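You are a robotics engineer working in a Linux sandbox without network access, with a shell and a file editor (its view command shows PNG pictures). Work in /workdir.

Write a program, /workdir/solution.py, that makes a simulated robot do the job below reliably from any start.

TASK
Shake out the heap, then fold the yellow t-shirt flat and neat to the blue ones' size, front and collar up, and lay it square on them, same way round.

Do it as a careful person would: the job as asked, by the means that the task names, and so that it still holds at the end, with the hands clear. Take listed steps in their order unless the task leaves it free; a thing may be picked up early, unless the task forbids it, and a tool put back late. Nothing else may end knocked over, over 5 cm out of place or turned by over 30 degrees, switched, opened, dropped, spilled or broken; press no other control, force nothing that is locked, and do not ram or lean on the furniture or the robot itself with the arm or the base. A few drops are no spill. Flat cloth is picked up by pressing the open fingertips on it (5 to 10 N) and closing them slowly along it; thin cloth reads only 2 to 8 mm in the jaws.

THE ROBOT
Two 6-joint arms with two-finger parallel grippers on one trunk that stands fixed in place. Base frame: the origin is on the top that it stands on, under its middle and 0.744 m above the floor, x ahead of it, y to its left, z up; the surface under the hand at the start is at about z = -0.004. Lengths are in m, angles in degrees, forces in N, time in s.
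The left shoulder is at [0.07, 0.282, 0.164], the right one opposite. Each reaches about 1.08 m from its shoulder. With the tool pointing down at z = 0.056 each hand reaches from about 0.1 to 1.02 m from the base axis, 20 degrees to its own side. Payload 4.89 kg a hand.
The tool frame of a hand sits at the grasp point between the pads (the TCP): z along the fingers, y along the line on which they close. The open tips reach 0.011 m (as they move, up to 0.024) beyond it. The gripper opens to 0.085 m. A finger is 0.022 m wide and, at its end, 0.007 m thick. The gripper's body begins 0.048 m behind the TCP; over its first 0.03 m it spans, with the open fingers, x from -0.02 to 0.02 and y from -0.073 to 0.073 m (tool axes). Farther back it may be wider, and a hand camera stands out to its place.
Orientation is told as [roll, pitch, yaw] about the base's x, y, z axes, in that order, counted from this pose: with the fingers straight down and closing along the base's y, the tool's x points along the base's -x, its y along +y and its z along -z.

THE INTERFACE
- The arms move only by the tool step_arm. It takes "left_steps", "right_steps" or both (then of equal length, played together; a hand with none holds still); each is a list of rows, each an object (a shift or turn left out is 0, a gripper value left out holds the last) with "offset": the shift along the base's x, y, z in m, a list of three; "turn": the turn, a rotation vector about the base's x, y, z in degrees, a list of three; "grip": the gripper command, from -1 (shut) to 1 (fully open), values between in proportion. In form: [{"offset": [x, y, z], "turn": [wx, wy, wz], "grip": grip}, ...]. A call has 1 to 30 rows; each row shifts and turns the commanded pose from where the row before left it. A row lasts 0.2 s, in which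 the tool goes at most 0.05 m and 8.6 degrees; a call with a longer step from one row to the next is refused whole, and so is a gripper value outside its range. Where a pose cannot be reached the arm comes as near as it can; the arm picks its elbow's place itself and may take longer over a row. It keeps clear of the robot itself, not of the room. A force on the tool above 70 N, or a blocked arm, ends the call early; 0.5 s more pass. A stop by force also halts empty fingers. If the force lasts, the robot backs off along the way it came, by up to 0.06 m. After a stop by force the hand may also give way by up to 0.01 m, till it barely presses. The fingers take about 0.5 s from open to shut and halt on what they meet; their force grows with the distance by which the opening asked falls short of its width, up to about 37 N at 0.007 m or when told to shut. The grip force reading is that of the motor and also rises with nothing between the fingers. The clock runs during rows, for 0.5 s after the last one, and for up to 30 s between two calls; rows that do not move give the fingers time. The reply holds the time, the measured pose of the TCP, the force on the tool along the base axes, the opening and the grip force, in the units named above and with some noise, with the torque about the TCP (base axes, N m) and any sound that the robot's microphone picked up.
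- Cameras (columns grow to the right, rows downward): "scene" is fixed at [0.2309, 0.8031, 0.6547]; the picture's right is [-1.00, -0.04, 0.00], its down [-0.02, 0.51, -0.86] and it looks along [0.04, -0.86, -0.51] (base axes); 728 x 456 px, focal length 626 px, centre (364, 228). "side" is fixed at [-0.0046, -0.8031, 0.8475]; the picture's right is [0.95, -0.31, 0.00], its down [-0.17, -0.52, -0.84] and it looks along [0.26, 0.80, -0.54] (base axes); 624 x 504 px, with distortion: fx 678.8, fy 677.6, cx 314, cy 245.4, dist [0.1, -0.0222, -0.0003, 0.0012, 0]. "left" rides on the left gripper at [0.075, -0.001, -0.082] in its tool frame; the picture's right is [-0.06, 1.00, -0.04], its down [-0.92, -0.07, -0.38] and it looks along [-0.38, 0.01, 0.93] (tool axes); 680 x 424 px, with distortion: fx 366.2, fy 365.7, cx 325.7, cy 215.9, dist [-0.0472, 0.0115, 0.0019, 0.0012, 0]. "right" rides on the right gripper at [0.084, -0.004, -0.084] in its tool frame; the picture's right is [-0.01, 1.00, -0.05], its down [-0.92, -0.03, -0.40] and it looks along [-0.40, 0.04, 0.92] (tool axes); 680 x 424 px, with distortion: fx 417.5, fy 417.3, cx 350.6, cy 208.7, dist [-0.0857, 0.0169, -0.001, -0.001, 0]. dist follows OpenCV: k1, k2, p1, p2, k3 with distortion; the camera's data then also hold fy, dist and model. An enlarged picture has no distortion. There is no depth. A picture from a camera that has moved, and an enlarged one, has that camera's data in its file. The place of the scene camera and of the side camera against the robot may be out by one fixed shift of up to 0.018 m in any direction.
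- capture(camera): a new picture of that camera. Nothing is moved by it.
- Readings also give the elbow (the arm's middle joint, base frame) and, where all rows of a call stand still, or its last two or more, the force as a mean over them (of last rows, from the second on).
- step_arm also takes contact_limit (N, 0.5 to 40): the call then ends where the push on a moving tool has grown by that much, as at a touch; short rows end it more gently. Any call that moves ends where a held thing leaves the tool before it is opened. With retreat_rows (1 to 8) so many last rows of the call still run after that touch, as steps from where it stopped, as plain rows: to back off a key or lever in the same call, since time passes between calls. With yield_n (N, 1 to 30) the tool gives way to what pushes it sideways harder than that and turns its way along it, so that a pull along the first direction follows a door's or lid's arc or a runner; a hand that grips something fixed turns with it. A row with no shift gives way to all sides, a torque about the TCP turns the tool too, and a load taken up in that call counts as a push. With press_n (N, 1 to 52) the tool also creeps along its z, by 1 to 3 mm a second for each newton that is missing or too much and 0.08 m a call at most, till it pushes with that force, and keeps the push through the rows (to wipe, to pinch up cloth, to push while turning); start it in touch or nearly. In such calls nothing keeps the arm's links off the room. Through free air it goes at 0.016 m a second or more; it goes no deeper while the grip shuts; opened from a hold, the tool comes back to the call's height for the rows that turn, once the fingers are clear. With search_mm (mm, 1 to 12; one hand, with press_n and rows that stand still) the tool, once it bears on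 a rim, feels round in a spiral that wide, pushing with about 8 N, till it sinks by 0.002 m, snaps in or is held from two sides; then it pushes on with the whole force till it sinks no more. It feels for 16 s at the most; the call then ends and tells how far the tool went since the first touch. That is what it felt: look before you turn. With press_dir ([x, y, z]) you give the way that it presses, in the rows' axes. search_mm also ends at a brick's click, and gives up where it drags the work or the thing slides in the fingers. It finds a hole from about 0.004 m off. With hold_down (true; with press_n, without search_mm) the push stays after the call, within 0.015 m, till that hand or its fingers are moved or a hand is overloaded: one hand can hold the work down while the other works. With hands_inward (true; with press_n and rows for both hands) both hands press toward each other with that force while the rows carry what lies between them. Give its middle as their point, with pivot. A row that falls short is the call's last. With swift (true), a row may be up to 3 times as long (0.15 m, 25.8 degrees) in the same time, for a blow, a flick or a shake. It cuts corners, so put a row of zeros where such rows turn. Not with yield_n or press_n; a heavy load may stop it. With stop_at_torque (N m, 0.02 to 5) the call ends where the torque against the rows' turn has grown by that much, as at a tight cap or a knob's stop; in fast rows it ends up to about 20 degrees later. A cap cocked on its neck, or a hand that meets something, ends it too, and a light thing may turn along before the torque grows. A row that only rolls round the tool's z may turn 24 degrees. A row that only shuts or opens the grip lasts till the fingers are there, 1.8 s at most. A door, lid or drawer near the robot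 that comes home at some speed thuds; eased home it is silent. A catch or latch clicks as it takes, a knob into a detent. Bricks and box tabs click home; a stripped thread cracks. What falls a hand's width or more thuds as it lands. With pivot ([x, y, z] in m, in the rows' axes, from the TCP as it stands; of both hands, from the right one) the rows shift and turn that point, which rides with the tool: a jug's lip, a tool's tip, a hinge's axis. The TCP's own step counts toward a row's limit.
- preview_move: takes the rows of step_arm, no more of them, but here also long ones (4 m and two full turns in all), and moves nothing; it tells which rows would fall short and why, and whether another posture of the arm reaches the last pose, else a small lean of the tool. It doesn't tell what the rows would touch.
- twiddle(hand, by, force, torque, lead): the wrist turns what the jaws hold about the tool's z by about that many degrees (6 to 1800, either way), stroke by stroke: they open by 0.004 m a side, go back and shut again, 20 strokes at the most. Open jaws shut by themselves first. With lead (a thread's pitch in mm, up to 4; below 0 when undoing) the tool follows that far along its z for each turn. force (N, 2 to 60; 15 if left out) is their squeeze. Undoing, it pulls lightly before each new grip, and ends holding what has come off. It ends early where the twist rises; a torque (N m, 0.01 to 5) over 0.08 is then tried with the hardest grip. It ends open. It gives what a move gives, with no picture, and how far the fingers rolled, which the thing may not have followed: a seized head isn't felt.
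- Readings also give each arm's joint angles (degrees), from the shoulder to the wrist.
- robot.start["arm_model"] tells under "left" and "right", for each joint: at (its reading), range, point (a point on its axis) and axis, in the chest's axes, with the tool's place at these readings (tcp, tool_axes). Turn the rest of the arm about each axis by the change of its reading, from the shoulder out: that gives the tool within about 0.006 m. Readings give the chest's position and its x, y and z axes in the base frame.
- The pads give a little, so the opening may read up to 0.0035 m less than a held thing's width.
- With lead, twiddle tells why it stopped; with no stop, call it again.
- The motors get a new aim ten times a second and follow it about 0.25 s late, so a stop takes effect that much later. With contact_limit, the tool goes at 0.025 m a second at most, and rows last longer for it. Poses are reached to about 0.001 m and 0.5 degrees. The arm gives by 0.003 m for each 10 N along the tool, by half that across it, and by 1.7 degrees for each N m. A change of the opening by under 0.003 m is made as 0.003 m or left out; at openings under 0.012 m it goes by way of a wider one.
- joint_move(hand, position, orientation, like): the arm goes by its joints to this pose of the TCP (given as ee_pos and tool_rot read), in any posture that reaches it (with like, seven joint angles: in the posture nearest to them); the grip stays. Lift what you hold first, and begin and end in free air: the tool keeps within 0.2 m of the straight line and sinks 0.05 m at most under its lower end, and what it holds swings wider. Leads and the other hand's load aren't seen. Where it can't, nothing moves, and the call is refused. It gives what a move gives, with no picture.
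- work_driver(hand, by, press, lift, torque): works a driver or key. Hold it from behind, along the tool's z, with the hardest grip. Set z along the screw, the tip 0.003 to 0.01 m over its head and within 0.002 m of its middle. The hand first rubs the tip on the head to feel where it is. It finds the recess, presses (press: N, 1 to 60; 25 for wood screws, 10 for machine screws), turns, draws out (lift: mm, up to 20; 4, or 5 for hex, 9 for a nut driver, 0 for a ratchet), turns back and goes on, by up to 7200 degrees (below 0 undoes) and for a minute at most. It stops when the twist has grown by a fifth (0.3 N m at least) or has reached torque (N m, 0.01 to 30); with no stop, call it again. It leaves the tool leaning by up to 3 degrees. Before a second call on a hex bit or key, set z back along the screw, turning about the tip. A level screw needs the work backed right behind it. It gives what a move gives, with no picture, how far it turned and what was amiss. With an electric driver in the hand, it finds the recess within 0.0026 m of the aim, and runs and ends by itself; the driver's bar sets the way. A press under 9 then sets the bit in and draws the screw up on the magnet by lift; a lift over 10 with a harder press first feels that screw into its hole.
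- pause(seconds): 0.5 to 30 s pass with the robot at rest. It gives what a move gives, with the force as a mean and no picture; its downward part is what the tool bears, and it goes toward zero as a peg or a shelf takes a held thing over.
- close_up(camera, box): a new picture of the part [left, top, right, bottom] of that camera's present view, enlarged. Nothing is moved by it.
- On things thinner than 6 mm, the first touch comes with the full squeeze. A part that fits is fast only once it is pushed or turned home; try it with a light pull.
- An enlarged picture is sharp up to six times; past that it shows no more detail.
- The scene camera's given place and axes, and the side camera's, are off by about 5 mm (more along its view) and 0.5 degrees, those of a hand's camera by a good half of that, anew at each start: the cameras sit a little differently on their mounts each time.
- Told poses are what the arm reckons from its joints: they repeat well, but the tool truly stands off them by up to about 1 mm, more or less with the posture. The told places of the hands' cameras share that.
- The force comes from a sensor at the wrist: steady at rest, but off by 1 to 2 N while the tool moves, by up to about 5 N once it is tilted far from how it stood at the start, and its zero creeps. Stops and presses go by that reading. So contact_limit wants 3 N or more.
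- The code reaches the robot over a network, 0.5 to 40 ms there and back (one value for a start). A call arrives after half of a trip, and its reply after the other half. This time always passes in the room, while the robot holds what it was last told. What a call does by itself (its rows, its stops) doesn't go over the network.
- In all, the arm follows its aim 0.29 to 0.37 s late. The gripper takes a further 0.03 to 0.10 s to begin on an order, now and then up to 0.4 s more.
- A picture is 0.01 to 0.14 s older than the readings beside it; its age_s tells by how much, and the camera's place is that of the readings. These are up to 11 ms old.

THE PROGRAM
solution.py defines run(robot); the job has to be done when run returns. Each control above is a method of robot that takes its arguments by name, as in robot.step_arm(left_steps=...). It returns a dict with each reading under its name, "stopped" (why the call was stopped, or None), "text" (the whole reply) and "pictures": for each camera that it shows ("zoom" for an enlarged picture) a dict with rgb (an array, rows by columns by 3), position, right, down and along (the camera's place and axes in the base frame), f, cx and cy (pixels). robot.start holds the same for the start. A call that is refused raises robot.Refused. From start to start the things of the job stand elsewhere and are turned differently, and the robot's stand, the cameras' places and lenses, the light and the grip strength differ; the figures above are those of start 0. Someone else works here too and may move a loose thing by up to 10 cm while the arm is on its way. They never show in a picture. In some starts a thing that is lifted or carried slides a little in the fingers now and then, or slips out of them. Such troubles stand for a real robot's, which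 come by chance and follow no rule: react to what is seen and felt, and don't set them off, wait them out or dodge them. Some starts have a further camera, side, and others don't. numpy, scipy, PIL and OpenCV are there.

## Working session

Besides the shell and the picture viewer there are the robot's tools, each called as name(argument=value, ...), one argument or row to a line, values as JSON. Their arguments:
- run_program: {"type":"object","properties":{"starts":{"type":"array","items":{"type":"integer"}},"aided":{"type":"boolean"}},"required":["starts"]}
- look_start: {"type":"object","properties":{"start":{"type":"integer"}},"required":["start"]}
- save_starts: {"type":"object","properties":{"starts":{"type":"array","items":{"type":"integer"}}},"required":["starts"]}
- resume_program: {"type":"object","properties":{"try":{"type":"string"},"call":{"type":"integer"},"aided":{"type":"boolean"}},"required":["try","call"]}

Start 0 reads:
time_s: 0.0
left_ee_pos: [0.4653, 0.3137, 0.3268]
left_tool_rot: [0.0, 0.0, 0.0]
left_ft_force: [0.0, 0.0, 0.0]
left_torque: [0.0, 0.0, 0.0]
left_opening: 0.0853
left_grasp_force: 0.0
left_joint angles: [-4.0, -12.9, 0.0, 104.3, 91.4, 90.0, -3.9]
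left_elbow: [-0.034, 0.4059, 0.5781]
right_ee_pos: [0.5512, -0.1054, 0.2973]
right_tool_rot: [0.0, 0.0, 0.0]
right_ft_force: [0.0, 0.0, 0.0]
right_torque: [0.0, 0.0, 0.0]
right_opening: 0.0853
right_grasp_force: 0.0
right_joint angles: [19.4, 10.6, 0.0, 85.7, 96.3, 90.0, 19.3]
right_elbow: [0.1309, -0.388, 0.5819]
chest position: [0.0, -0.0002, 0.1641]
chest axes: [[1.0, 0.0, 0.0], [0.0, 1.0, 0.0], [0.0, 0.0, 1.0]]
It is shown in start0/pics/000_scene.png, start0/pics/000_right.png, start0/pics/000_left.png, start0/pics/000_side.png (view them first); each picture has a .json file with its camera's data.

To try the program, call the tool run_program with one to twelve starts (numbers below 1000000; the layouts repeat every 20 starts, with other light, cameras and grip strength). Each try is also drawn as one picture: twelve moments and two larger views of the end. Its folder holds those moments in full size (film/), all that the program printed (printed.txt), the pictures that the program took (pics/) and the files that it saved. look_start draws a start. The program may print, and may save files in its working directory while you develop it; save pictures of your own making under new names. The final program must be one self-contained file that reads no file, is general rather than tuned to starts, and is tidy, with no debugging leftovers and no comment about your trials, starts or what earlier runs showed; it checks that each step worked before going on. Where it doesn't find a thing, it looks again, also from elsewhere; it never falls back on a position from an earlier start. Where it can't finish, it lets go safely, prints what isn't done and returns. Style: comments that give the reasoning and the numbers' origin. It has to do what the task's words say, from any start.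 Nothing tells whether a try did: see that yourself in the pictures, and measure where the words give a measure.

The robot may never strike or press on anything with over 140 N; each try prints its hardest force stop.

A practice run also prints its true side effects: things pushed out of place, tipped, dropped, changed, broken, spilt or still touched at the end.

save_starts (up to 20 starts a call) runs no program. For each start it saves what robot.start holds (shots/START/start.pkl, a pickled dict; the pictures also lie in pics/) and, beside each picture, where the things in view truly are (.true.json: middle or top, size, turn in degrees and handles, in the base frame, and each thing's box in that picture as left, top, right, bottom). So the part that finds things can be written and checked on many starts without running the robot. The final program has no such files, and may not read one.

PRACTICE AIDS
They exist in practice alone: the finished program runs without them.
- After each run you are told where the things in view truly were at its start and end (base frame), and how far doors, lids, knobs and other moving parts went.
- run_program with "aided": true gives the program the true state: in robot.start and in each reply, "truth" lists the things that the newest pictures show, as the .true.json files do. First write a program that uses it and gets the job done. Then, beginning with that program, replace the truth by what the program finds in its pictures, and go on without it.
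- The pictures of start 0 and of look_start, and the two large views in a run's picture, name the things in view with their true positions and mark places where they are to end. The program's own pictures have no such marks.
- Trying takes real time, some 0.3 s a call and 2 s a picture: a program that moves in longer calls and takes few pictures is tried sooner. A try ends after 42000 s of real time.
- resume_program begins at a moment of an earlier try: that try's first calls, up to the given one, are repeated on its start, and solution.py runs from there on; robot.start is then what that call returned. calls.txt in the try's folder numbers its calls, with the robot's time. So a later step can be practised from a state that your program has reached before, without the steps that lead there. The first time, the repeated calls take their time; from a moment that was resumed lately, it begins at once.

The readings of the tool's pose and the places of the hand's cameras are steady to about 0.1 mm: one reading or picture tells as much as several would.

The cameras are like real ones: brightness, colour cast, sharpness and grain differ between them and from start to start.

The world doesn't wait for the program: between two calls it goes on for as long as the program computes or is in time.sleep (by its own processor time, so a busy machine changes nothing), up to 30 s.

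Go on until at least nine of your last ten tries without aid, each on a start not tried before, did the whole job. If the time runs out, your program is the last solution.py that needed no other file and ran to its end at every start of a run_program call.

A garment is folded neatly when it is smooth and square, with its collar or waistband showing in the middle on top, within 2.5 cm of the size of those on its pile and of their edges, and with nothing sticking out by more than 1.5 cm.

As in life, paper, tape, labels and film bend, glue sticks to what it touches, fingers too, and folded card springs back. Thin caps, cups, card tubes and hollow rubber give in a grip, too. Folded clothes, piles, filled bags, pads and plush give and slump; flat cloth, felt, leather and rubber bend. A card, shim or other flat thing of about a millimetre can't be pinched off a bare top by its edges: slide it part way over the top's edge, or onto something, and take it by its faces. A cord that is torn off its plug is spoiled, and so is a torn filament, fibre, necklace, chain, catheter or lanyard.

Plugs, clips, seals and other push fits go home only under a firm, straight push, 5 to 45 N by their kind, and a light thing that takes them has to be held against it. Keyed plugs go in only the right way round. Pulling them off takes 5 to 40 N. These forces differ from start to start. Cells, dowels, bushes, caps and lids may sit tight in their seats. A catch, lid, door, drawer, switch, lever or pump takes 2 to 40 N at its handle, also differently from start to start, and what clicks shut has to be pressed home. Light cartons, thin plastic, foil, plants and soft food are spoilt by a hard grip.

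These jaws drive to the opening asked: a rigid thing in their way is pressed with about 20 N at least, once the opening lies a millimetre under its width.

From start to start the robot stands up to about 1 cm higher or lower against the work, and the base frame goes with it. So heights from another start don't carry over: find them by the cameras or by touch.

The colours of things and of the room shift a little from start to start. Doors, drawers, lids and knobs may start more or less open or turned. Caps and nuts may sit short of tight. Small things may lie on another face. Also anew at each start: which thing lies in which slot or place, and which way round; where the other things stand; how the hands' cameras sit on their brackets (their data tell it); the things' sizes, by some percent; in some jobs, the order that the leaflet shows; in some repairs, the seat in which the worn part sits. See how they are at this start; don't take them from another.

```bash
cd /workdir && ls -laR . | head -50 && nproc && free -g && python3 -c "import sys; print(sys.version)" && pip list 2>/dev/null | head -60
```

```text
.:
total 16
drwxr-xr-x  4 agent agent 4096 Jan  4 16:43 .
drwxr-xr-x 22 root  root  4096 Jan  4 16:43 ..
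drwxr-xr-x  2 agent agent 4096 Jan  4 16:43 pics
drwxr-xr-x  3 agent agent 4096 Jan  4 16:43 start0

./pics:
total 8
drwxr-xr-x 2 agent agent 4096 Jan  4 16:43 .
drwxr-xr-x 4 agent agent 4096 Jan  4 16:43 ..

./start0:
total 12
drwxr-xr-x 3 agent agent 4096 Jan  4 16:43 .
drwxr-xr-x 4 agent agent 4096 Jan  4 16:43 ..
drwxr-xr-x 2 agent agent 4096 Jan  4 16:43 pics

./start0/pics:
total 1544
drwxr-xr-x 2 agent agent   4096 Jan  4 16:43 .
drwxr-xr-x 3 agent agent   4096 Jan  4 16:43 ..
-rw-r--r-- 1 agent agent    275 Jan  1  1970 000_left.json
-rw-r--r-- 1 agent agent 329423 Jan  1  1970 000_left.png
-rw-r--r-- 1 agent agent    273 Jan  1  1970 000_right.json
-rw-r--r-- 1 agent agent 387798 Jan  1  1970 000_right.png
-rw-r--r-- 1 agent agent    199 Jan  1  1970 000_scene.json
-rw-r--r-- 1 agent agent 434061 Jan  1  1970 000_scene.png
-rw-r--r-- 1 agent agent    274 Jan  1  1970 000_side.json
-rw-r--r-- 1 agent agent 398247 Jan  1  1970 000_side.png
2
               total        used        free      shared  buff/cache   available
Mem:               3           0           3           0           0           3
Swap:              0           0           0
3.13.15 (main, Aug  5 2026, 12:25:43) [GCC 15.3.0]
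```

View /workdir/start0/pics/000_scene.png

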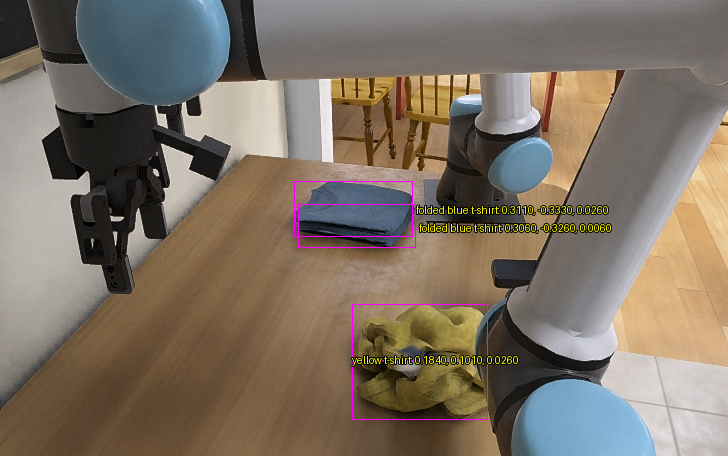

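View /workdir/start0/pics/000_side.png

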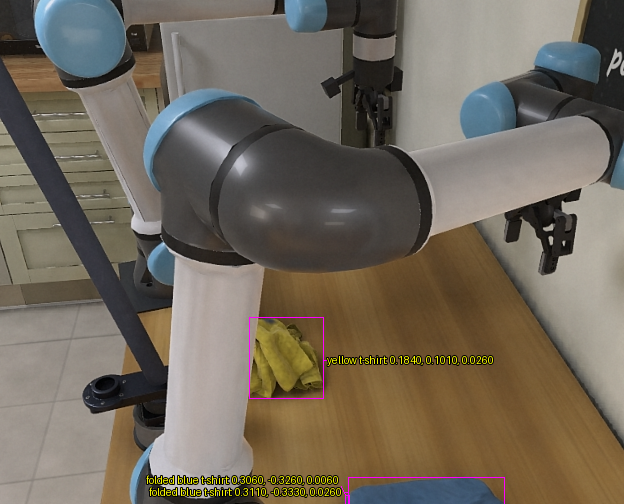

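View /workdir/start0/pics/000_left.png

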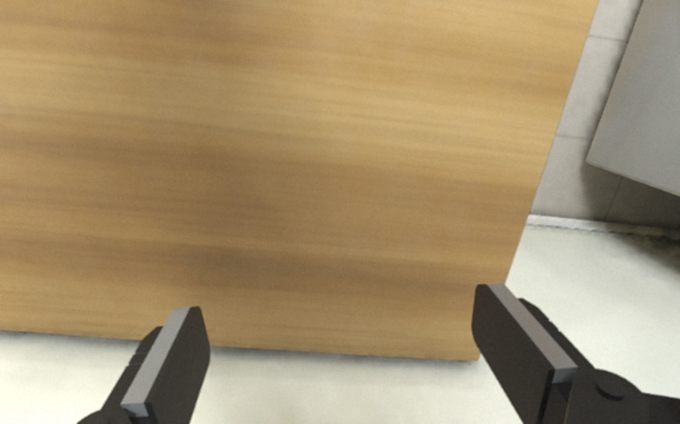

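View /workdir/start0/pics/000_right.png

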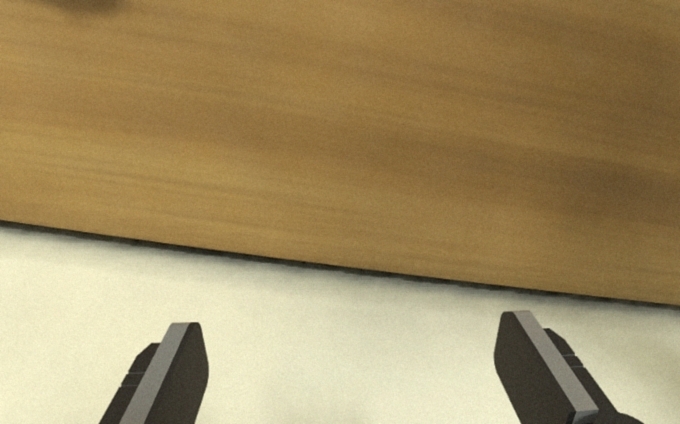

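save_starts(
  starts=[0,1,2,3,4,5,6,7,8,9,10,11,12,13,14,15,16,17,18,19],
)

```text
shots/0: start.pkl, pics/000_scene.true.json, pics/000_right.true.json, pics/000_left.true.json, pics/000_side.true.json
shots/1: start.pkl, pics/000_scene.true.json, pics/000_right.true.json, pics/000_left.true.json, pics/000_side.true.json
shots/2: start.pkl, pics/000_scene.true.json, pics/000_right.true.json, pics/000_left.true.json, pics/000_side.true.json
shots/3: start.pkl, pics/000_scene.true.json, pics/000_right.true.json, pics/000_left.true.json, pics/000_side.true.json
shots/4: start.pkl, pics/000_scene.true.json, pics/000_right.true.json, pics/000_left.true.json, pics/000_side.true.json
shots/5: start.pkl, pics/000_scene.true.json, pics/000_right.true.json, pics/000_left.true.json, pics/000_side.true.json
shots/6: start.pkl, pics/000_scene.true.json, pics/000_right.true.json, pics/000_left.true.json, pics/000_side.true.json
shots/7: start.pkl, pics/000_scene.true.json, pics/000_right.true.json, pics/000_left.true.json, pics/000_side.true.json
shots/8: start.pkl, pics/000_scene.true.json, pics/000_right.true.json, pics/000_left.true.json, pics/000_side.true.json
shots/9: start.pkl, pics/000_scene.true.json, pics/000_right.true.json, pics/000_left.true.json, pics/000_side.true.json
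shots/10: start.pkl, pics/000_scene.true.json, pics/000_right.true.json, pics/000_left.true.json, pics/000_side.true.json
shots/11: start.pkl, pics/000_scene.true.json, pics/000_right.true.json, pics/000_left.true.json, pics/000_side.true.json
shots/12: start.pkl, pics/000_scene.true.json, pics/000_right.true.json, pics/000_left.true.json, pics/000_side.true.json
shots/13: start.pkl, pics/000_scene.true.json, pics/000_right.true.json, pics/000_left.true.json, pics/000_side.true.json
shots/14: start.pkl, pics/000_scene.true.json, pics/000_right.true.json, pics/000_left.true.json, pics/000_side.true.json
shots/15: start.pkl, pics/000_scene.true.json, pics/000_right.true.json, pics/000_left.true.json, pics/000_side.true.json
shots/16: start.pkl, pics/000_scene.true.json, pics/000_right.true.json, pics/000_left.true.json, pics/000_side.true.json
shots/17: start.pkl, pics/000_scene.true.json, pics/000_right.true.json, pics/000_left.true.json, pics/000_side.true.json
shots/18: start.pkl, pics/000_scene.true.json, pics/000_right.true.json, pics/000_left.true.json, pics/000_side.true.json
shots/19: start.pkl, pics/000_scene.true.json, pics/000_right.true.json, pics/000_left.true.json, pics/000_side.true.json
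```

```bash
cd /workdir && cat start0/pics/*.json; python3 -c "
import numpy, scipy, cv2, PIL; print(numpy.__version__, scipy.__version__, cv2.__version__, PIL.__version__)
import pkgutil; print([m.name for m in pkgutil.iter_modules() if 'site-packages' in str(m.module_finder)])"; which gcc g++ cc clang
```

```text
{"position": [0.3901, 0.3118, 0.4099], "right": [0.0629, 0.9972, 0.0402], "down": [0.9231, -0.0735, 0.3773], "along": [0.3792, 0.0134, -0.9253], "f": 366.2, "cx": 325.7, "cy": 215.9, "fy": 365.7, "dist": [-0.0472, 0.0115, 0.0019, 0.0012, 0], "model": "radial", "age_s": 0.08}{"position": [0.4666, -0.1093, 0.3811], "right": [0.0133, 0.9985, 0.0531], "down": [0.9159, -0.0335, 0.4], "along": [0.4011, 0.0433, -0.915], "f": 417.5, "cx": 350.6, "cy": 208.7, "fy": 417.3, "dist": [-0.0857, 0.0169, -0.001, -0.001, 0], "model": "radial", "age_s": 0.095}{"position": [0.2309, 0.8031, 0.6547], "right": [-0.9991, -0.0435, 0.0], "down": [-0.0223, 0.5127, -0.8583], "along": [0.0373, -0.8575, -0.5132], "f": 626.4, "cx": 364.0, "cy": 228.0, "age_s": 0.097}{"position": [-0.0046, -0.8031, 0.8475], "right": [0.95, -0.3122, 0.0], "down": [-0.1693, -0.5152, -0.8402], "along": [0.2623, 0.7982, -0.5423], "f": 678.8, "cx": 314.0, "cy": 245.4, "fy": 677.6, "dist": [0.1, -0.0222, -0.0003, 0.0012, 0], "model": "radial", "age_s": 0.088}2.3.5 1.16.1 4.12.0 12.3.0
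['OpenGL', 'PIL', 'absl', 'etils', 'fsspec', 'glfw', 'importlib_resources', 'mujoco', 'numpy', 'scipy', 'typing_extensions', 'zipp']which: no gcc in (/usr/local/sbin:/usr/local/bin:/usr/sbin:/usr/bin:/sbin:/bin)
which: no g++ in (/usr/local/sbin:/usr/local/bin:/usr/sbin:/usr/bin:/sbin:/bin)
which: no cc in (/usr/local/sbin:/usr/local/bin:/usr/sbin:/usr/bin:/sbin:/bin)
which: no clang in (/usr/local/sbin:/usr/local/bin:/usr/sbin:/usr/bin:/sbin:/bin)
```

```bash
cd /workdir && cat shots/0/pics/000_scene.true.json; echo; python3 -c "
import pickle, json
d=pickle.load(open('shots/0/start.pkl','rb'))
for k,v in d.items():
    if k!='pictures': print(k, v)
print(d['pictures'].keys(), d['pictures']['scene'].keys())
for i in range(20):
    d=pickle.load(open(f'shots/{i}/start.pkl','rb'))
    print(i, list(d['pictures'].keys()), d['left_ee_pos'], d['right_ee_pos'], d['pictures']['scene']['position'], d['pictures']['scene']['rgb'].shape,d['pictures']['left']['rgb'].shape, d['pictures']['left']['f'], d['pictures']['right']['f'])
    t=json.load(open(f'shots/{i}/pics/000_scene.true.json'))
    print('   ',t)
"
```

```text
{"time_s": 0.0, "things": [{"name": "yellow t-shirt", "centre": [0.184, 0.101, 0.026], "corners": [[0.099, 0.068, 0.07], [0.268, 0.007, -0.002], [0.269, 0.162, -0.003], [0.076, 0.165, 0.015]], "top_z": 0.096, "own_corners": [[0.154, 0.086, 0.004], [0.18, 0.083, -0.003], [0.253, 0.024, -0.003], [0.144, 0.197, -0.003]], "lies_open": 0.22, "neck": [0.225, 0.124, -0.002], "box": [352, 304, 487, 419]}, {"name": "folded blue t-shirt", "centre": [0.311, -0.333, 0.026], "corners": [[0.373, -0.446, 0.031], [0.42, -0.266, 0.033], [0.217, -0.238, 0.028], [0.182, -0.373, 0.028]], "top_z": 0.036, "box": [294, 181, 412, 236]}, {"name": "folded blue t-shirt", "centre": [0.306,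 -0.326, 0.006], "corners": [[0.363, -0.441, 0.012], [0.418, -0.264, 0.013], [0.218, -0.227, 0.009], [0.176, -0.36, 0.008]], "top_z": 0.016, "box": [298, 204, 415, 247]}]}
stopped None
text time_s: 0.0
left_ee_pos: [0.4653, 0.3137, 0.3268]
left_tool_rot: [0.0, 0.0, 0.0]
left_ft_force: [0.0, 0.0, 0.0]
left_torque: [0.0, 0.0, 0.0]
left_opening: 0.0853
left_grasp_force: 0.0
left_joint angles: [-4.0, -12.9, 0.0, 104.3, 91.4, 90.0, -3.9]
left_elbow: [-0.034, 0.4059, 0.5781]
right_ee_pos: [0.5512, -0.1054, 0.2973]
right_tool_rot: [0.0, 0.0, 0.0]
right_ft_force: [0.0, 0.0, 0.0]
right_torque: [0.0, 0.0, 0.0]
right_opening: 0.0853
right_grasp_force: 0.0
right_joint angles: [19.4, 10.6, 0.0, 85.7, 96.3, 90.0, 19.3]
right_elbow: [0.1309, -0.388, 0.5819]
chest position: [0.0, -0.0002, 0.1641]
chest axes: [[1.0, 0.0, 0.0], [0.0, 1.0, 0.0], [0.0, 0.0, 1.0]]
time_s 0.0
left_ee_pos [0.4653, 0.3137, 0.3268]
left_tool_rot [0.0, 0.0, 0.0]
left_ft_force [0.0, 0.0, 0.0]
left_torque [0.0, 0.0, 0.0]
left_opening 0.0853
left_grasp_force 0.0
left_joint angles [-4.0, -12.9, 0.0, 104.3, 91.4, 90.0, -3.9]
left_elbow [-0.034, 0.4059, 0.5781]
right_ee_pos [0.5512, -0.1054, 0.2973]
right_tool_rot [0.0, 0.0, 0.0]
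right_ft_force [0.0, 0.0, 0.0]
right_torque [0.0, 0.0, 0.0]
right_opening 0.0853
right_grasp_force 0.0
right_joint angles [19.4, 10.6, 0.0, 85.7, 96.3, 90.0, 19.3]
right_elbow [0.1309, -0.388, 0.5819]
chest position [0.0, -0.0002, 0.1641]
chest axes [[1.0, 0.0, 0.0], [0.0, 1.0, 0.0], [0.0, 0.0, 1.0]]
arm_model {'left': {'at': [-3.97, -12.93, 0.0, 104.29, 91.37, 90.0, -3.95], 'range': [[-170.0, 170.0], [-95.0, 112.0], [0.0, 0.0], [2.0, 164.0], [-66.0, 273.0], [-170.0, 170.0], [-175.0, 175.0]], 'point': [[0.06, 0.42, 0.0], [0.0695, 0.2823, 0.0], [0.0695, 0.2823, 0.0], [-0.0344, 0.4064, 0.4143], [0.3566, 0.4335, 0.405], [0.3654, 0.3068, 0.405], [0.4652, 0.3138, 0.305]], 'axis': [[0.0, 0.0, -1.0], [-0.0692, 0.9976, 0.0], [0.0, 0.0, 0.0], [-0.0692, 0.9976, 0.0], [0.0692, -0.9976, 0.0], [0.9976, 0.0692, 0.0002], [-0.0002, -0.0001, 1.0]], 'slides': [False, False, False, False, False, False, False], 'tcp': [0.4652, 0.3138, 0.1629], 'tool_axes': [[-1.0, -0.0003, -0.0002], [-0.0003, 1.0, 0.0001], [0.0002, 0.0001, -1.0]]}, 'right': {'at': [19.35, 10.56, 0.0, 85.66, 96.25, 90.01, 19.34], 'range': [[-170.0, 170.0], [-95.0, 112.0], [0.0, 0.0], [2.0, 164.0], [-66.0, 273.0], [-170.0, 170.0], [-175.0, 175.0]], 'point': [[0.06, -0.42, 0.0], [0.0143, -0.2898, 0.0], [0.0143, -0.2898, 0.0], [0.1312, -0.3876, 0.4178], [0.4989, -0.2584, 0.3753], [0.4568, -0.1386, 0.3753], [0.5512, -0.1055, 0.2754]], 'axis': [[0.0, 0.0, 1.0], [-0.3314, 0.9435, 0.0], [0.0, 0.0, 0.0], [-0.3314, 0.9435, 0.0], [0.3314, -0.9435, 0.0], [-0.9435, -0.3314, -0.0005], [0.0005, 0.0, -1.0]], 'slides': [False, False, False, False, False, False, False], 'tcp': [0.5512, -0.1055, 0.1333], 'tool_axes': [[-1.0, -0.0001, -0.0005], [-0.0001, 1.0, 0.0], [0.0005, 0.0, -1.0]]}}
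dict_keys(['scene', 'right', 'left', 'side']) dict_keys(['position', 'right', 'down', 'along', 'f', 'cx', 'cy', 'age_s', 'rgb'])
0 ['scene', 'right', 'left', 'side'] [0.4653, 0.3137, 0.3268] [0.5512, -0.1054, 0.2973] [0.2309 0.8031 0.6547] (456, 728, 3) (424, 680, 3) 366.2 417.5
    {'time_s': 0.0, 'things': [{'name': 'yellow t-shirt', 'centre': [0.184, 0.101, 0.026], 'corners': [[0.099, 0.068, 0.07], [0.268, 0.007, -0.002], [0.269, 0.162, -0.003], [0.076, 0.165, 0.015]], 'top_z': 0.096, 'own_corners': [[0.154, 0.086, 0.004], [0.18, 0.083, -0.003], [0.253, 0.024, -0.003], [0.144, 0.197, -0.003]], 'lies_open': 0.22, 'neck': [0.225, 0.124, -0.002], 'box': [352, 304, 487, 419]}, {'name': 'folded blue t-shirt', 'centre': [0.311, -0.333, 0.026], 'corners': [[0.373, -0.446, 0.031], [0.42, -0.266, 0.033], [0.217, -0.238, 0.028], [0.182, -0.373, 0.028]], 'top_z': 0.036, 'box': [294, 181, 412, 236]}, {'name': 'folded blue t-shirt', 'centre': [0.306, -0.326, 0.006], 'corners': [[0.363, -0.441, 0.012], [0.418, -0.264, 0.013], [0.218, -0.227, 0.009], [0.176, -0.36, 0.008]], 'top_z': 0.016, 'box': [298, 204, 415, 247]}]}
1 ['scene', 'right', 'left', 'side'] [0.3098, 0.468, 0.3401] [0.4742, 0.0264, 0.3041] [-0.6986  0.5242  0.8865] (456, 728, 3) (424, 680, 3) 424.9 442.3
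    {'time_s': 0.0, 'things': [{'name': 'yellow t-shirt', 'centre': [0.038, 0.154, 0.025], 'corners': [[0.144, 0.084, -0.004], [0.096, 0.242, 0.0], [-0.082, 0.189, 0.013], [-0.036, 0.101, 0.068]], 'top_z': 0.095, 'own_corners': [[0.013, 0.132, 0.003], [0.039, 0.135, -0.004], [0.125, 0.096, -0.005], [-0.024, 0.237, -0.004]], 'lies_open': 0.22, 'neck': [0.073, 0.186, -0.004], 'box': [345, 306, 447, 405]}, {'name': 'folded blue t-shirt', 'centre': [0.368, -0.078, 0.024], 'corners': [[0.389, -0.205, 0.03], [0.493, -0.051, 0.031], [0.312, 0.042, 0.027], [0.233, -0.073, 0.026]], 'top_z': 0.035, 'box': [386, 202, 468, 255]}, {'name': 'folded blue t-shirt', 'centre': [0.366, -0.07, 0.004], 'corners': [[0.381, -0.197, 0.011], [0.492, -0.049, 0.012], [0.316, 0.053, 0.008], [0.232, -0.059, 0.007]], 'top_z': 0.014, 'box': [382, 223, 456, 264]}]}
2 ['scene', 'right', 'left', 'side'] [0.5574, 0.065, 0.2908] [0.4486, -0.4738, 0.2691] [ 0.6819 -0.6393  0.8283] (456, 728, 3) (424, 680, 3) 384.1 371.5
    {'time_s': 0.0, 'things': [{'name': 'yellow t-shirt', 'centre': [0.254, -0.08, 0.028], 'corners': [[0.342, -0.172, 0.0], [0.329, -0.007, 0.003], [0.144, -0.021, 0.017], [0.17, -0.117, 0.072]], 'top_z': 0.098, 'own_corners': [[0.224, -0.097, 0.006], [0.251, -0.099, -0.001], [0.326, -0.156, -0.001], [0.21, 0.014, -0.001]], 'lies_open': 0.21, 'neck': [0.294, -0.056, 0.0], 'box': [359, 213, 466, 329]}, {'name': 'folded blue t-shirt', 'centre': [0.467, -0.372, 0.028], 'corners': [[0.493, -0.498, 0.033], [0.591, -0.341, 0.035], [0.406, -0.254, 0.03], [0.332, -0.372, 0.03]], 'top_z': 0.038, 'box': [310, 379, 451, 456]}, {'name': 'folded blue t-shirt', 'centre': [0.465, -0.364, 0.008], 'corners': [[0.485, -0.491, 0.014], [0.59, -0.338, 0.015], [0.41, -0.244, 0.011], [0.331, -0.358, 0.01]], 'top_z':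 0.018, 'box': [420, 383, 446, 442]}]}
3 ['scene', 'right', 'left', 'side'] [0.5604, 0.0296, 0.2677] [0.4743, -0.5401, 0.3254] [ 0.7559 -0.7151  0.8158] (456, 728, 3) (424, 680, 3) 378.1 360.0
    {'time_s': 0.0, 'things': [{'name': 'yellow t-shirt', 'centre': [0.151, -0.04, 0.024], 'corners': [[0.213, -0.151, -0.004], [0.248, 0.0, -0.005], [0.06, 0.045, 0.013], [0.061, -0.054, 0.068]], 'top_z': 0.095, 'own_corners': [[0.118, -0.049, 0.002], [0.143, -0.058, -0.005], [0.201, -0.131, -0.005], [0.133, 0.062, -0.004]], 'lies_open': 0.21, 'neck': [0.196, -0.027, -0.004], 'box': [374, 190, 472, 293]}, {'name': 'folded blue t-shirt', 'centre': [0.411, -0.348, 0.024], 'corners': [[0.507, -0.434, 0.029], [0.491, -0.248, 0.031], [0.291, -0.29, 0.026], [0.303, -0.429, 0.026]], 'top_z': 0.034, 'box': [304, 349, 482, 456]}, {'name': 'folded blue t-shirt', 'centre': [0.404, -0.343, 0.004], 'corners': [[0.496, -0.433, 0.01], [0.489, -0.247, 0.011], [0.288, -0.279, 0.007], [0.293, -0.418, 0.006]], 'top_z': 0.014, 'box': [339, 447, 476, 456]}]}
4 ['scene', 'right', 'left', 'side'] [0.3848, -0.0535, 0.2888] [0.3942, -0.4971, 0.3489] [0.3157 0.2534 0.8574] (456, 728, 3) (424, 680, 3) 439.3 378.6
    {'time_s': 0.0, 'things': [{'name': 'yellow t-shirt', 'centre': [0.178, -0.03, 0.023], 'corners': [[0.249, -0.135, -0.006], [0.272, 0.018, -0.007], [0.081, 0.048, 0.011], [0.09, -0.051, 0.066]], 'top_z': 0.093, 'own_corners': [[0.146, -0.041, 0.001], [0.172, -0.048, -0.006], [0.236, -0.117, -0.007], [0.152, 0.07, -0.006]], 'lies_open': 0.21, 'neck': [0.222, -0.013, -0.006], 'box': [202, 276, 376, 391]}, {'name': 'folded blue t-shirt', 'centre': [0.289, -0.276, 0.022], 'corners': [[0.194, -0.371, 0.024], [0.397, -0.347, 0.028], [0.355, -0.165, 0.029], [0.163, -0.236, 0.025]], 'top_z': 0.033, 'box':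 [135, 238, 205, 347]}, {'name': 'folded blue t-shirt', 'centre': [0.282, -0.272, 0.002], 'corners': [[0.183, -0.363, 0.005], [0.386, -0.347, 0.009], [0.352, -0.165, 0.01], [0.158, -0.226, 0.005]], 'top_z': 0.012, 'box': [133, 251, 214, 364]}]}
5 ['scene', 'right', 'left', 'side'] [0.5964, 0.5408, 0.3543] [0.4747, 0.0104, 0.3005] [ 0.0879 -0.2558  0.8598] (456, 728, 3) (424, 680, 3) 417.4 430.2
    {'time_s': 0.0, 'things': [{'name': 'yellow t-shirt', 'centre': [0.276, 0.149, 0.027], 'corners': [[0.333, 0.036, -0.002], [0.374, 0.186, -0.002], [0.189, 0.239, 0.015], [0.185, 0.14, 0.071]], 'top_z': 0.097, 'own_corners': [[0.243, 0.142, 0.005], [0.267, 0.132, -0.002], [0.322, 0.056, -0.002], [0.262, 0.252, -0.002]], 'lies_open': 0.22, 'neck': [0.321, 0.161, -0.002], 'box': [312, 281, 420, 371]}, {'name': 'folded blue t-shirt', 'centre': [0.476, -0.171, 0.027], 'corners': [[0.372, -0.257, 0.028], [0.576, -0.253, 0.032], [0.553, -0.068, 0.034], [0.354, -0.118, 0.029]], 'top_z': 0.037, 'box': [475, 361, 614, 456]}, {'name': 'folded blue t-shirt', 'centre': [0.469, -0.167, 0.007], 'corners': [[0.361, -0.247, 0.009], [0.565, -0.252, 0.013], [0.55, -0.068, 0.014], [0.351, -0.108, 0.01]], 'top_z': 0.017, 'box': [468, 368, 535, 456]}]}
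6 ['scene', 'right', 'left', 'side'] [0.632, 0.4161, 0.2945] [0.5413, -0.1484, 0.3391] [ 0.4761 -0.3661  0.8675] (456, 728, 3) (424, 680, 3) 389.3 445.5
    {'time_s': 0.0, 'things': [{'name': 'yellow t-shirt', 'centre': [0.162, 0.035, 0.03], 'corners': [[0.206, -0.084, 0.001], [0.264, 0.06, 0.001], [0.085, 0.133, 0.018], [0.071, 0.035, 0.074]], 'top_z': 0.1, 'own_corners': [[0.128, 0.031, 0.008], [0.152, 0.018, 0.001], [0.198, -0.063, 0.001], [0.16, 0.138, 0.001]], 'lies_open': 0.21, 'neck': [0.209, 0.041, 0.001], 'box': [349, 268, 463, 407]}, {'name': 'folded blue t-shirt', 'centre': [0.392, -0.256, 0.03], 'corners': [[0.347, -0.383, 0.031], [0.52, -0.273, 0.035], [0.404, -0.128, 0.036], [0.26, -0.273, 0.032]], 'top_z': 0.04}, {'name': 'folded blue t-shirt', 'centre': [0.384, -0.255, 0.009], 'corners': [[0.333, -0.379, 0.012], [0.51, -0.279, 0.016], [0.401, -0.128, 0.017], [0.252, -0.266, 0.013]], 'top_z': 0.02}]}
7 ['scene', 'right', 'left', 'side'] [0.5592, 0.0478, 0.3286] [0.5272, -0.4296, 0.2596] [0.2088 0.2953 0.8491] (456, 728, 3) (424, 680, 3) 408.5 405.1
    {'time_s': 0.0, 'things': [{'name': 'yellow t-shirt', 'centre': [0.163, -0.066, 0.026], 'corners': [[0.224, -0.177, -0.003], [0.261, -0.026, -0.004], [0.074, 0.021, 0.014], [0.073, -0.078, 0.069]], 'top_z': 0.096, 'own_corners': [[0.131, -0.074, 0.004], [0.156, -0.083, -0.003], [0.213, -0.157, -0.004], [0.147, 0.036, -0.003]], 'lies_open': 0.21, 'neck': [0.209, -0.053, -0.003], 'box': [381, 320, 529, 456]}, {'name': 'folded blue t-shirt', 'centre': [0.372, -0.418, 0.025], 'corners': [[0.443, -0.525, 0.031], [0.475, -0.341, 0.032], [0.271, -0.331, 0.028], [0.247, -0.469, 0.027]], 'top_z': 0.036, 'box': [293, 141, 428, 236]}, {'name': 'folded blue t-shirt', 'centre': [0.366, -0.411, 0.005], 'corners': [[0.433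, -0.521, 0.012], [0.472, -0.34, 0.013], [0.27, -0.32, 0.009], [0.24, -0.456, 0.008]], 'top_z': 0.015, 'box': [297, 179, 431, 247]}]}
8 ['scene', 'right', 'left', 'side'] [0.4736, -0.0222, 0.2705] [0.398, -0.4924, 0.2538] [ 0.7225 -0.4456  0.8657] (456, 728, 3) (424, 680, 3) 408.0 358.9
    {'time_s': 0.0, 'things': [{'name': 'yellow t-shirt', 'centre': [0.153, -0.19, 0.023], 'corners': [[0.275, -0.225, -0.006], [0.181, -0.089, -0.003], [0.029, -0.194, 0.011], [0.1, -0.264, 0.066]], 'top_z': 0.093, 'own_corners': [[0.136, -0.219, 0.0], [0.16, -0.208, -0.007], [0.254, -0.219, -0.007], [0.069, -0.131, -0.006]], 'lies_open': 0.22, 'neck': [0.176, -0.149, -0.006], 'box': [190, 298, 303, 421]}, {'name': 'folded blue t-shirt', 'centre': [0.44, -0.317, 0.022], 'corners': [[0.438, -0.451, 0.024], [0.566, -0.292, 0.027], [0.409, -0.192, 0.029], [0.321, -0.376, 0.025]], 'top_z': 0.032}, {'name': 'folded blue t-shirt', 'centre': [0.431, -0.319, 0.002], 'corners': [[0.424, -0.453, 0.004], [0.558, -0.3, 0.009], [0.407, -0.194, 0.01], [0.31, -0.373, 0.005]], 'top_z': 0.012}]}
9 ['scene', 'right', 'left', 'side'] [0.5343, 0.1712, 0.338] [0.4744, -0.2995, 0.3577] [0.1144 0.4014 0.8676] (456, 728, 3) (424, 680, 3) 366.2 420.6
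    {'time_s': 0.0, 'things': [{'name': 'yellow t-shirt', 'centre': [0.232, 0.018, 0.025], 'corners': [[0.284, -0.097, -0.004], [0.332, 0.051, -0.005], [0.148, 0.111, 0.013], [0.141, 0.012, 0.068]], 'top_z': 0.095, 'own_corners': [[0.198, 0.013, 0.002], [0.223, 0.002, -0.004], [0.274, -0.077, -0.005], [0.222, 0.122, -0.004]], 'lies_open': 0.21, 'neck': [0.278, 0.028, -0.004], 'box': [381, 347, 525, 456]}, {'name': 'folded blue t-shirt', 'centre': [0.405, -0.255, 0.024], 'corners': [[0.313, -0.353, 0.026], [0.515, -0.324, 0.03], [0.468, -0.144, 0.031], [0.278, -0.218, 0.027]], 'top_z': 0.035, 'box': [378, 193, 517, 295]}, {'name': 'folded blue t-shirt', 'centre': [0.398, -0.251, 0.004], 'corners': [[0.301, -0.345, 0.007], [0.503, -0.325, 0.011], [0.465, -0.143, 0.012], [0.273, -0.208, 0.007]], 'top_z': 0.014, 'box': [380, 235, 519, 307]}]}
10 ['scene', 'right', 'left', 'side'] [0.4707, -0.0639, 0.269] [0.3901, -0.5481, 0.291] [-0.4819 -0.6709  1.0416] (456, 728, 3) (424, 680, 3) 421.7 412.1
    {'time_s': 0.0, 'things': [{'name': 'yellow t-shirt', 'centre': [0.19, -0.127, 0.03], 'corners': [[0.113, -0.177, 0.074], [0.292, -0.203, 0.001], [0.261, -0.05, 0.001], [0.071, -0.088, 0.018]], 'top_z': 0.1, 'own_corners': [[0.163, -0.149, 0.008], [0.19, -0.147, 0.001], [0.273, -0.189, 0.001], [0.131, -0.042, 0.001]], 'lies_open': 0.22, 'neck': [0.225, -0.097, 0.001], 'box': [265, 271, 356, 342]}, {'name': 'folded blue t-shirt', 'centre': [0.365, -0.433, 0.03], 'corners': [[0.411, -0.553, 0.035], [0.482, -0.381, 0.036], [0.285, -0.326, 0.032], [0.232, -0.455, 0.032]], 'top_z': 0.04, 'box': [423, 265, 546, 359]}, {'name': 'folded blue t-shirt', 'centre': [0.361, -0.425, 0.01], 'corners': [[0.402, -0.547, 0.016], [0.48, -0.379, 0.017], [0.287, -0.316, 0.013], [0.228, -0.442, 0.012]],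 'top_z': 0.02, 'box': [422, 301, 539, 364]}]}
11 ['scene', 'right', 'left', 'side'] [0.568, 0.1793, 0.2947] [0.699, -0.3643, 0.2615] [-0.3967 -0.7508  0.9589] (456, 728, 3) (424, 680, 3) 369.5 402.4
    {'time_s': 0.0, 'things': [{'name': 'yellow t-shirt', 'centre': [0.17, 0.018, 0.025], 'corners': [[0.268, -0.062, -0.004], [0.245, 0.092, -0.004], [0.054, 0.064, 0.013], [0.092, -0.028, 0.069]], 'top_z': 0.095, 'own_corners': [[0.143, -0.002, 0.003], [0.169, -0.001, -0.004], [0.251, -0.048, -0.004], [0.116, 0.106, -0.004]], 'lies_open': 0.21, 'neck': [0.207, 0.047, -0.004], 'box': [214, 298, 319, 367]}, {'name': 'folded blue t-shirt', 'centre': [0.544, -0.222, 0.025], 'corners': [[0.605, -0.335, 0.03], [0.653, -0.155, 0.032], [0.451, -0.127, 0.027], [0.415, -0.262, 0.026]], 'top_z': 0.035, 'box': [399, 251, 516, 329]}, {'name': 'folded blue t-shirt', 'centre': [0.539, -0.215, 0.005], 'corners': [[0.595, -0.33, 0.011], [0.651, -0.154, 0.012], [0.452, -0.116, 0.008], [0.409, -0.248, 0.007]], 'top_z': 0.015, 'box': [395, 285, 511, 335]}]}
12 ['scene', 'right', 'left', 'side'] [0.4919, 0.2701, 0.2679] [0.5469, -0.1256, 0.3411] [ 0.4578 -0.3863  0.8556] (456, 728, 3) (424, 680, 3) 426.3 373.9
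    {'time_s': 0.0, 'things': [{'name': 'yellow t-shirt', 'centre': [0.223, -0.007, 0.026], 'corners': [[0.296, -0.111, -0.002], [0.308, 0.054, 0.001], [0.123, 0.068, 0.015], [0.135, -0.031, 0.07]], 'top_z': 0.096, 'own_corners': [[0.191, -0.019, 0.004], [0.217, -0.026, -0.003], [0.283, -0.092, -0.003], [0.194, 0.092, -0.002]], 'lies_open': 0.21, 'neck': [0.266, 0.011, -0.002], 'box': [366, 276, 492, 362]}, {'name': 'folded blue t-shirt', 'centre': [0.441, -0.254, 0.026], 'corners': [[0.488, -0.374, 0.031], [0.558, -0.201, 0.033], [0.361, -0.148, 0.028], [0.308, -0.277, 0.028]], 'top_z': 0.036}, {'name': 'folded blue t-shirt', 'centre': [0.437, -0.246, 0.006], 'corners': [[0.478, -0.368, 0.012], [0.556, -0.199, 0.013], [0.362, -0.137, 0.009], [0.304, -0.263, 0.008]], 'top_z': 0.016}]}
13 ['scene', 'right', 'left', 'side'] [0.3766, 0.4691, 0.2709] [0.5605, 0.0223, 0.3052] [ 0.3811 -0.4977  0.6022] (456, 728, 3) (424, 680, 3) 404.8 360.0
    {'time_s': 0.0, 'things': [{'name': 'yellow t-shirt', 'centre': [0.271, 0.159, 0.025], 'corners': [[0.343, 0.055, -0.004], [0.363, 0.209, -0.004], [0.172, 0.235, 0.014], [0.183, 0.137, 0.069]], 'top_z': 0.095, 'own_corners': [[0.239, 0.148, 0.003], [0.265, 0.141, -0.004], [0.33, 0.073, -0.004], [0.243, 0.259, -0.004]], 'lies_open': 0.22, 'neck': [0.314, 0.177, -0.004], 'box': [291, 250, 431, 381]}]}
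14 ['scene', 'right', 'left', 'side'] [0.3992, 0.595, 0.2797] [0.4747, 0.002, 0.2866] [-0.4864  0.4757  0.6794] (456, 728, 3) (424, 680, 3) 422.7 361.8
    {'time_s': 0.0, 'things': [{'name': 'yellow t-shirt', 'centre': [0.197, 0.119, 0.024], 'corners': [[0.269, 0.015, -0.005], [0.289, 0.169, -0.006], [0.097, 0.195, 0.012], [0.109, 0.096, 0.067]], 'top_z': 0.094, 'own_corners': [[0.165, 0.107, 0.002], [0.191, 0.101, -0.005], [0.256, 0.034, -0.006], [0.168, 0.219, -0.005]], 'lies_open': 0.22, 'neck': [0.24, 0.137, -0.005], 'box': [359, 303, 472, 409]}, {'name': 'folded blue t-shirt', 'centre': [0.326, -0.214, 0.023], 'corners': [[0.236, -0.306, 0.029], [0.422, -0.299, 0.03], [0.39, -0.097, 0.026], [0.25, -0.102, 0.025]], 'top_z': 0.034, 'box': [477, 228, 605, 297]}, {'name': 'folded blue t-shirt', 'centre': [0.332, -0.207, 0.003], 'corners': [[0.238, -0.295, 0.01], [0.423, -0.296, 0.011], [0.4, -0.094, 0.006], [0.261, -0.093, 0.006]], 'top_z': 0.013, 'box': [472, 252, 594, 304]}]}
15 ['scene', 'right', 'left', 'side'] [0.6445, 0.2595, 0.315] [0.527, -0.1929, 0.2659] [-0.0473 -0.2864  0.8929] (456, 728, 3) (424, 680, 3) 374.1 431.3
    {'time_s': 0.0, 'things': [{'name': 'yellow t-shirt', 'centre': [0.26, 0.025, 0.029], 'corners': [[0.333, -0.079, 0.0], [0.346, 0.086, 0.004], [0.161, 0.101, 0.017], [0.172, 0.002, 0.073]], 'top_z': 0.099, 'own_corners': [[0.229, 0.013, 0.007], [0.254, 0.007, 0.0], [0.32, -0.061, 0.0], [0.232, 0.125, 0.0]], 'lies_open': 0.21, 'neck': [0.304, 0.042, 0.0], 'box': [276, 264, 398, 357]}, {'name': 'folded blue t-shirt', 'centre': [0.438, -0.263, 0.029], 'corners': [[0.44, -0.398, 0.03], [0.564, -0.235, 0.034], [0.404, -0.139, 0.035], [0.321, -0.326, 0.031]], 'top_z': 0.039, 'box': [458, 278, 595, 381]}, {'name': 'folded blue t-shirt', 'centre': [0.43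, -0.265, 0.008], 'corners': [[0.426, -0.399, 0.011], [0.556, -0.243, 0.015], [0.401, -0.141, 0.016], [0.31, -0.322, 0.012]], 'top_z': 0.019}]}
16 ['scene', 'right', 'left', 'side'] [0.4382, 0.5615, 0.3402] [0.4743, 0.0115, 0.3282] [0.7428 0.7526 0.73  ] (456, 728, 3) (424, 680, 3) 387.3 365.9
    {'time_s': 0.0, 'things': [{'name': 'yellow t-shirt', 'centre': [0.156, 0.129, 0.025], 'corners': [[0.166, 0.002, -0.003], [0.261, 0.125, -0.004], [0.109, 0.244, 0.014], [0.068, 0.154, 0.069]], 'top_z': 0.095, 'own_corners': [[0.123, 0.134, 0.003], [0.142, 0.116, -0.004], [0.164, 0.025, -0.004], [0.182, 0.229, -0.003]], 'lies_open': 0.22, 'neck': [0.202, 0.122, -0.003], 'box': [368, 245, 476, 337]}]}
17 ['scene', 'right', 'left', 'side'] [0.5278, 0.1892, 0.2877] [0.5956, -0.3637, 0.3675] [ 0.0767 -0.729   0.7331] (456, 728, 3) (424, 680, 3) 396.0 376.6
    {'time_s': 0.0, 'things': [{'name': 'yellow t-shirt', 'centre': [0.258, -0.002, 0.028], 'corners': [[0.305, -0.12, -0.001], [0.36, 0.026, -0.001], [0.179, 0.095, 0.016], [0.167, -0.003, 0.071]], 'top_z': 0.098, 'own_corners': [[0.225, -0.006, 0.006], [0.248, -0.018, -0.001], [0.297, -0.099, -0.001], [0.254, 0.102, -0.001]], 'lies_open': 0.21, 'neck': [0.305, 0.005, -0.001], 'box': [257, 236, 361, 323]}, {'name': 'folded blue t-shirt', 'centre': [0.322, -0.343, 0.027], 'corners': [[0.372, -0.462, 0.033], [0.438, -0.287, 0.034], [0.239, -0.239, 0.03], [0.19, -0.37, 0.029]], 'top_z': 0.038, 'box': [342, 359, 505, 456]}]}
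18 ['scene', 'right', 'left', 'side'] [0.4158, 0.5547, 0.2798] [0.3817, 0.0724, 0.3674] [0.536  0.6732 0.818 ] (456, 728, 3) (424, 680, 3) 415.1 351.3
    {'time_s': 0.0, 'things': [{'name': 'yellow t-shirt', 'centre': [0.141, 0.123, 0.026], 'corners': [[0.175, 0.001, -0.003], [0.245, 0.139, -0.003], [0.073, 0.227, 0.014], [0.05, 0.131, 0.07]], 'top_z': 0.096, 'own_corners': [[0.107, 0.122, 0.004], [0.129, 0.108, -0.003], [0.168, 0.022, -0.003], [0.147, 0.226, -0.003]], 'lies_open': 0.21, 'neck': [0.188, 0.125, -0.003], 'box': [310, 300, 409, 404]}, {'name': 'folded blue t-shirt', 'centre': [0.311, -0.188, 0.026], 'corners': [[0.397, -0.285, 0.031], [0.403, -0.098, 0.032], [0.199, -0.117, 0.028], [0.195, -0.256, 0.027]], 'top_z': 0.036, 'box': [129, 233, 268, 330]}, {'name': 'folded blue t-shirt', 'centre': [0.305, -0.182, 0.005], 'corners': [[0.386, -0.282, 0.012], [0.424, -0.126, 0.011], [0.197, -0.106, 0.009], [0.186, -0.245, 0.008]], 'top_z': 0.016, 'box': [136, 281, 273, 338]}]}
19 ['scene', 'right', 'left', 'side'] [0.428, 0.6297, 0.2835] [0.4741, 0.0287, 0.2666] [-0.3378  0.755   0.7103] (456, 728, 3) (424, 680, 3) 442.8 376.1
    {'time_s': 0.0, 'things': [{'name': 'yellow t-shirt', 'centre': [0.203, 0.072, 0.021], 'corners': [[0.122, 0.032, 0.065], [0.296, -0.015, -0.008], [0.275, 0.149, -0.004], [0.091, 0.126, 0.009]], 'top_z': 0.091, 'own_corners': [[0.175, 0.054, -0.001], [0.201, 0.053, -0.008], [0.279, 0.0, -0.008], [0.156, 0.164, -0.008]], 'lies_open': 0.21, 'neck': [0.243, 0.098, -0.008], 'box': [401, 276, 503, 364]}, {'name': 'folded blue t-shirt', 'centre': [0.239, -0.193, 0.02], 'corners': [[0.299, -0.307, 0.026], [0.349, -0.127, 0.027], [0.147, -0.096, 0.023], [0.11, -0.231, 0.022]], 'top_z': 0.031, 'box': [463, 223, 582, 287]}, {'name': 'folded blue t-shirt',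 'centre': [0.234, -0.185, 0.0], 'corners': [[0.289, -0.301, 0.007], [0.347, -0.125, 0.008], [0.148, -0.085, 0.004], [0.104, -0.217, 0.003]], 'top_z': 0.01, 'box': [463, 245, 580, 297]}]}
```

```bash
cd /workdir && mkdir -p my && python3 -c "
from PIL import Image
for cam in ['scene','side']:
  for part in range(2):
    W=Image.new('RGB',(4*480,3*320))
    for k in range(10):
        i=part*10+k
        im=Image.open(f'shots/{i}/pics/000_{cam}.png'); im.thumbnail((480,320))
        W.paste(im,((k%4)*480,(k//4)*320))
    W.save(f'my/ov_{cam}_{part}.png')
"
```

```text
(no output)
```

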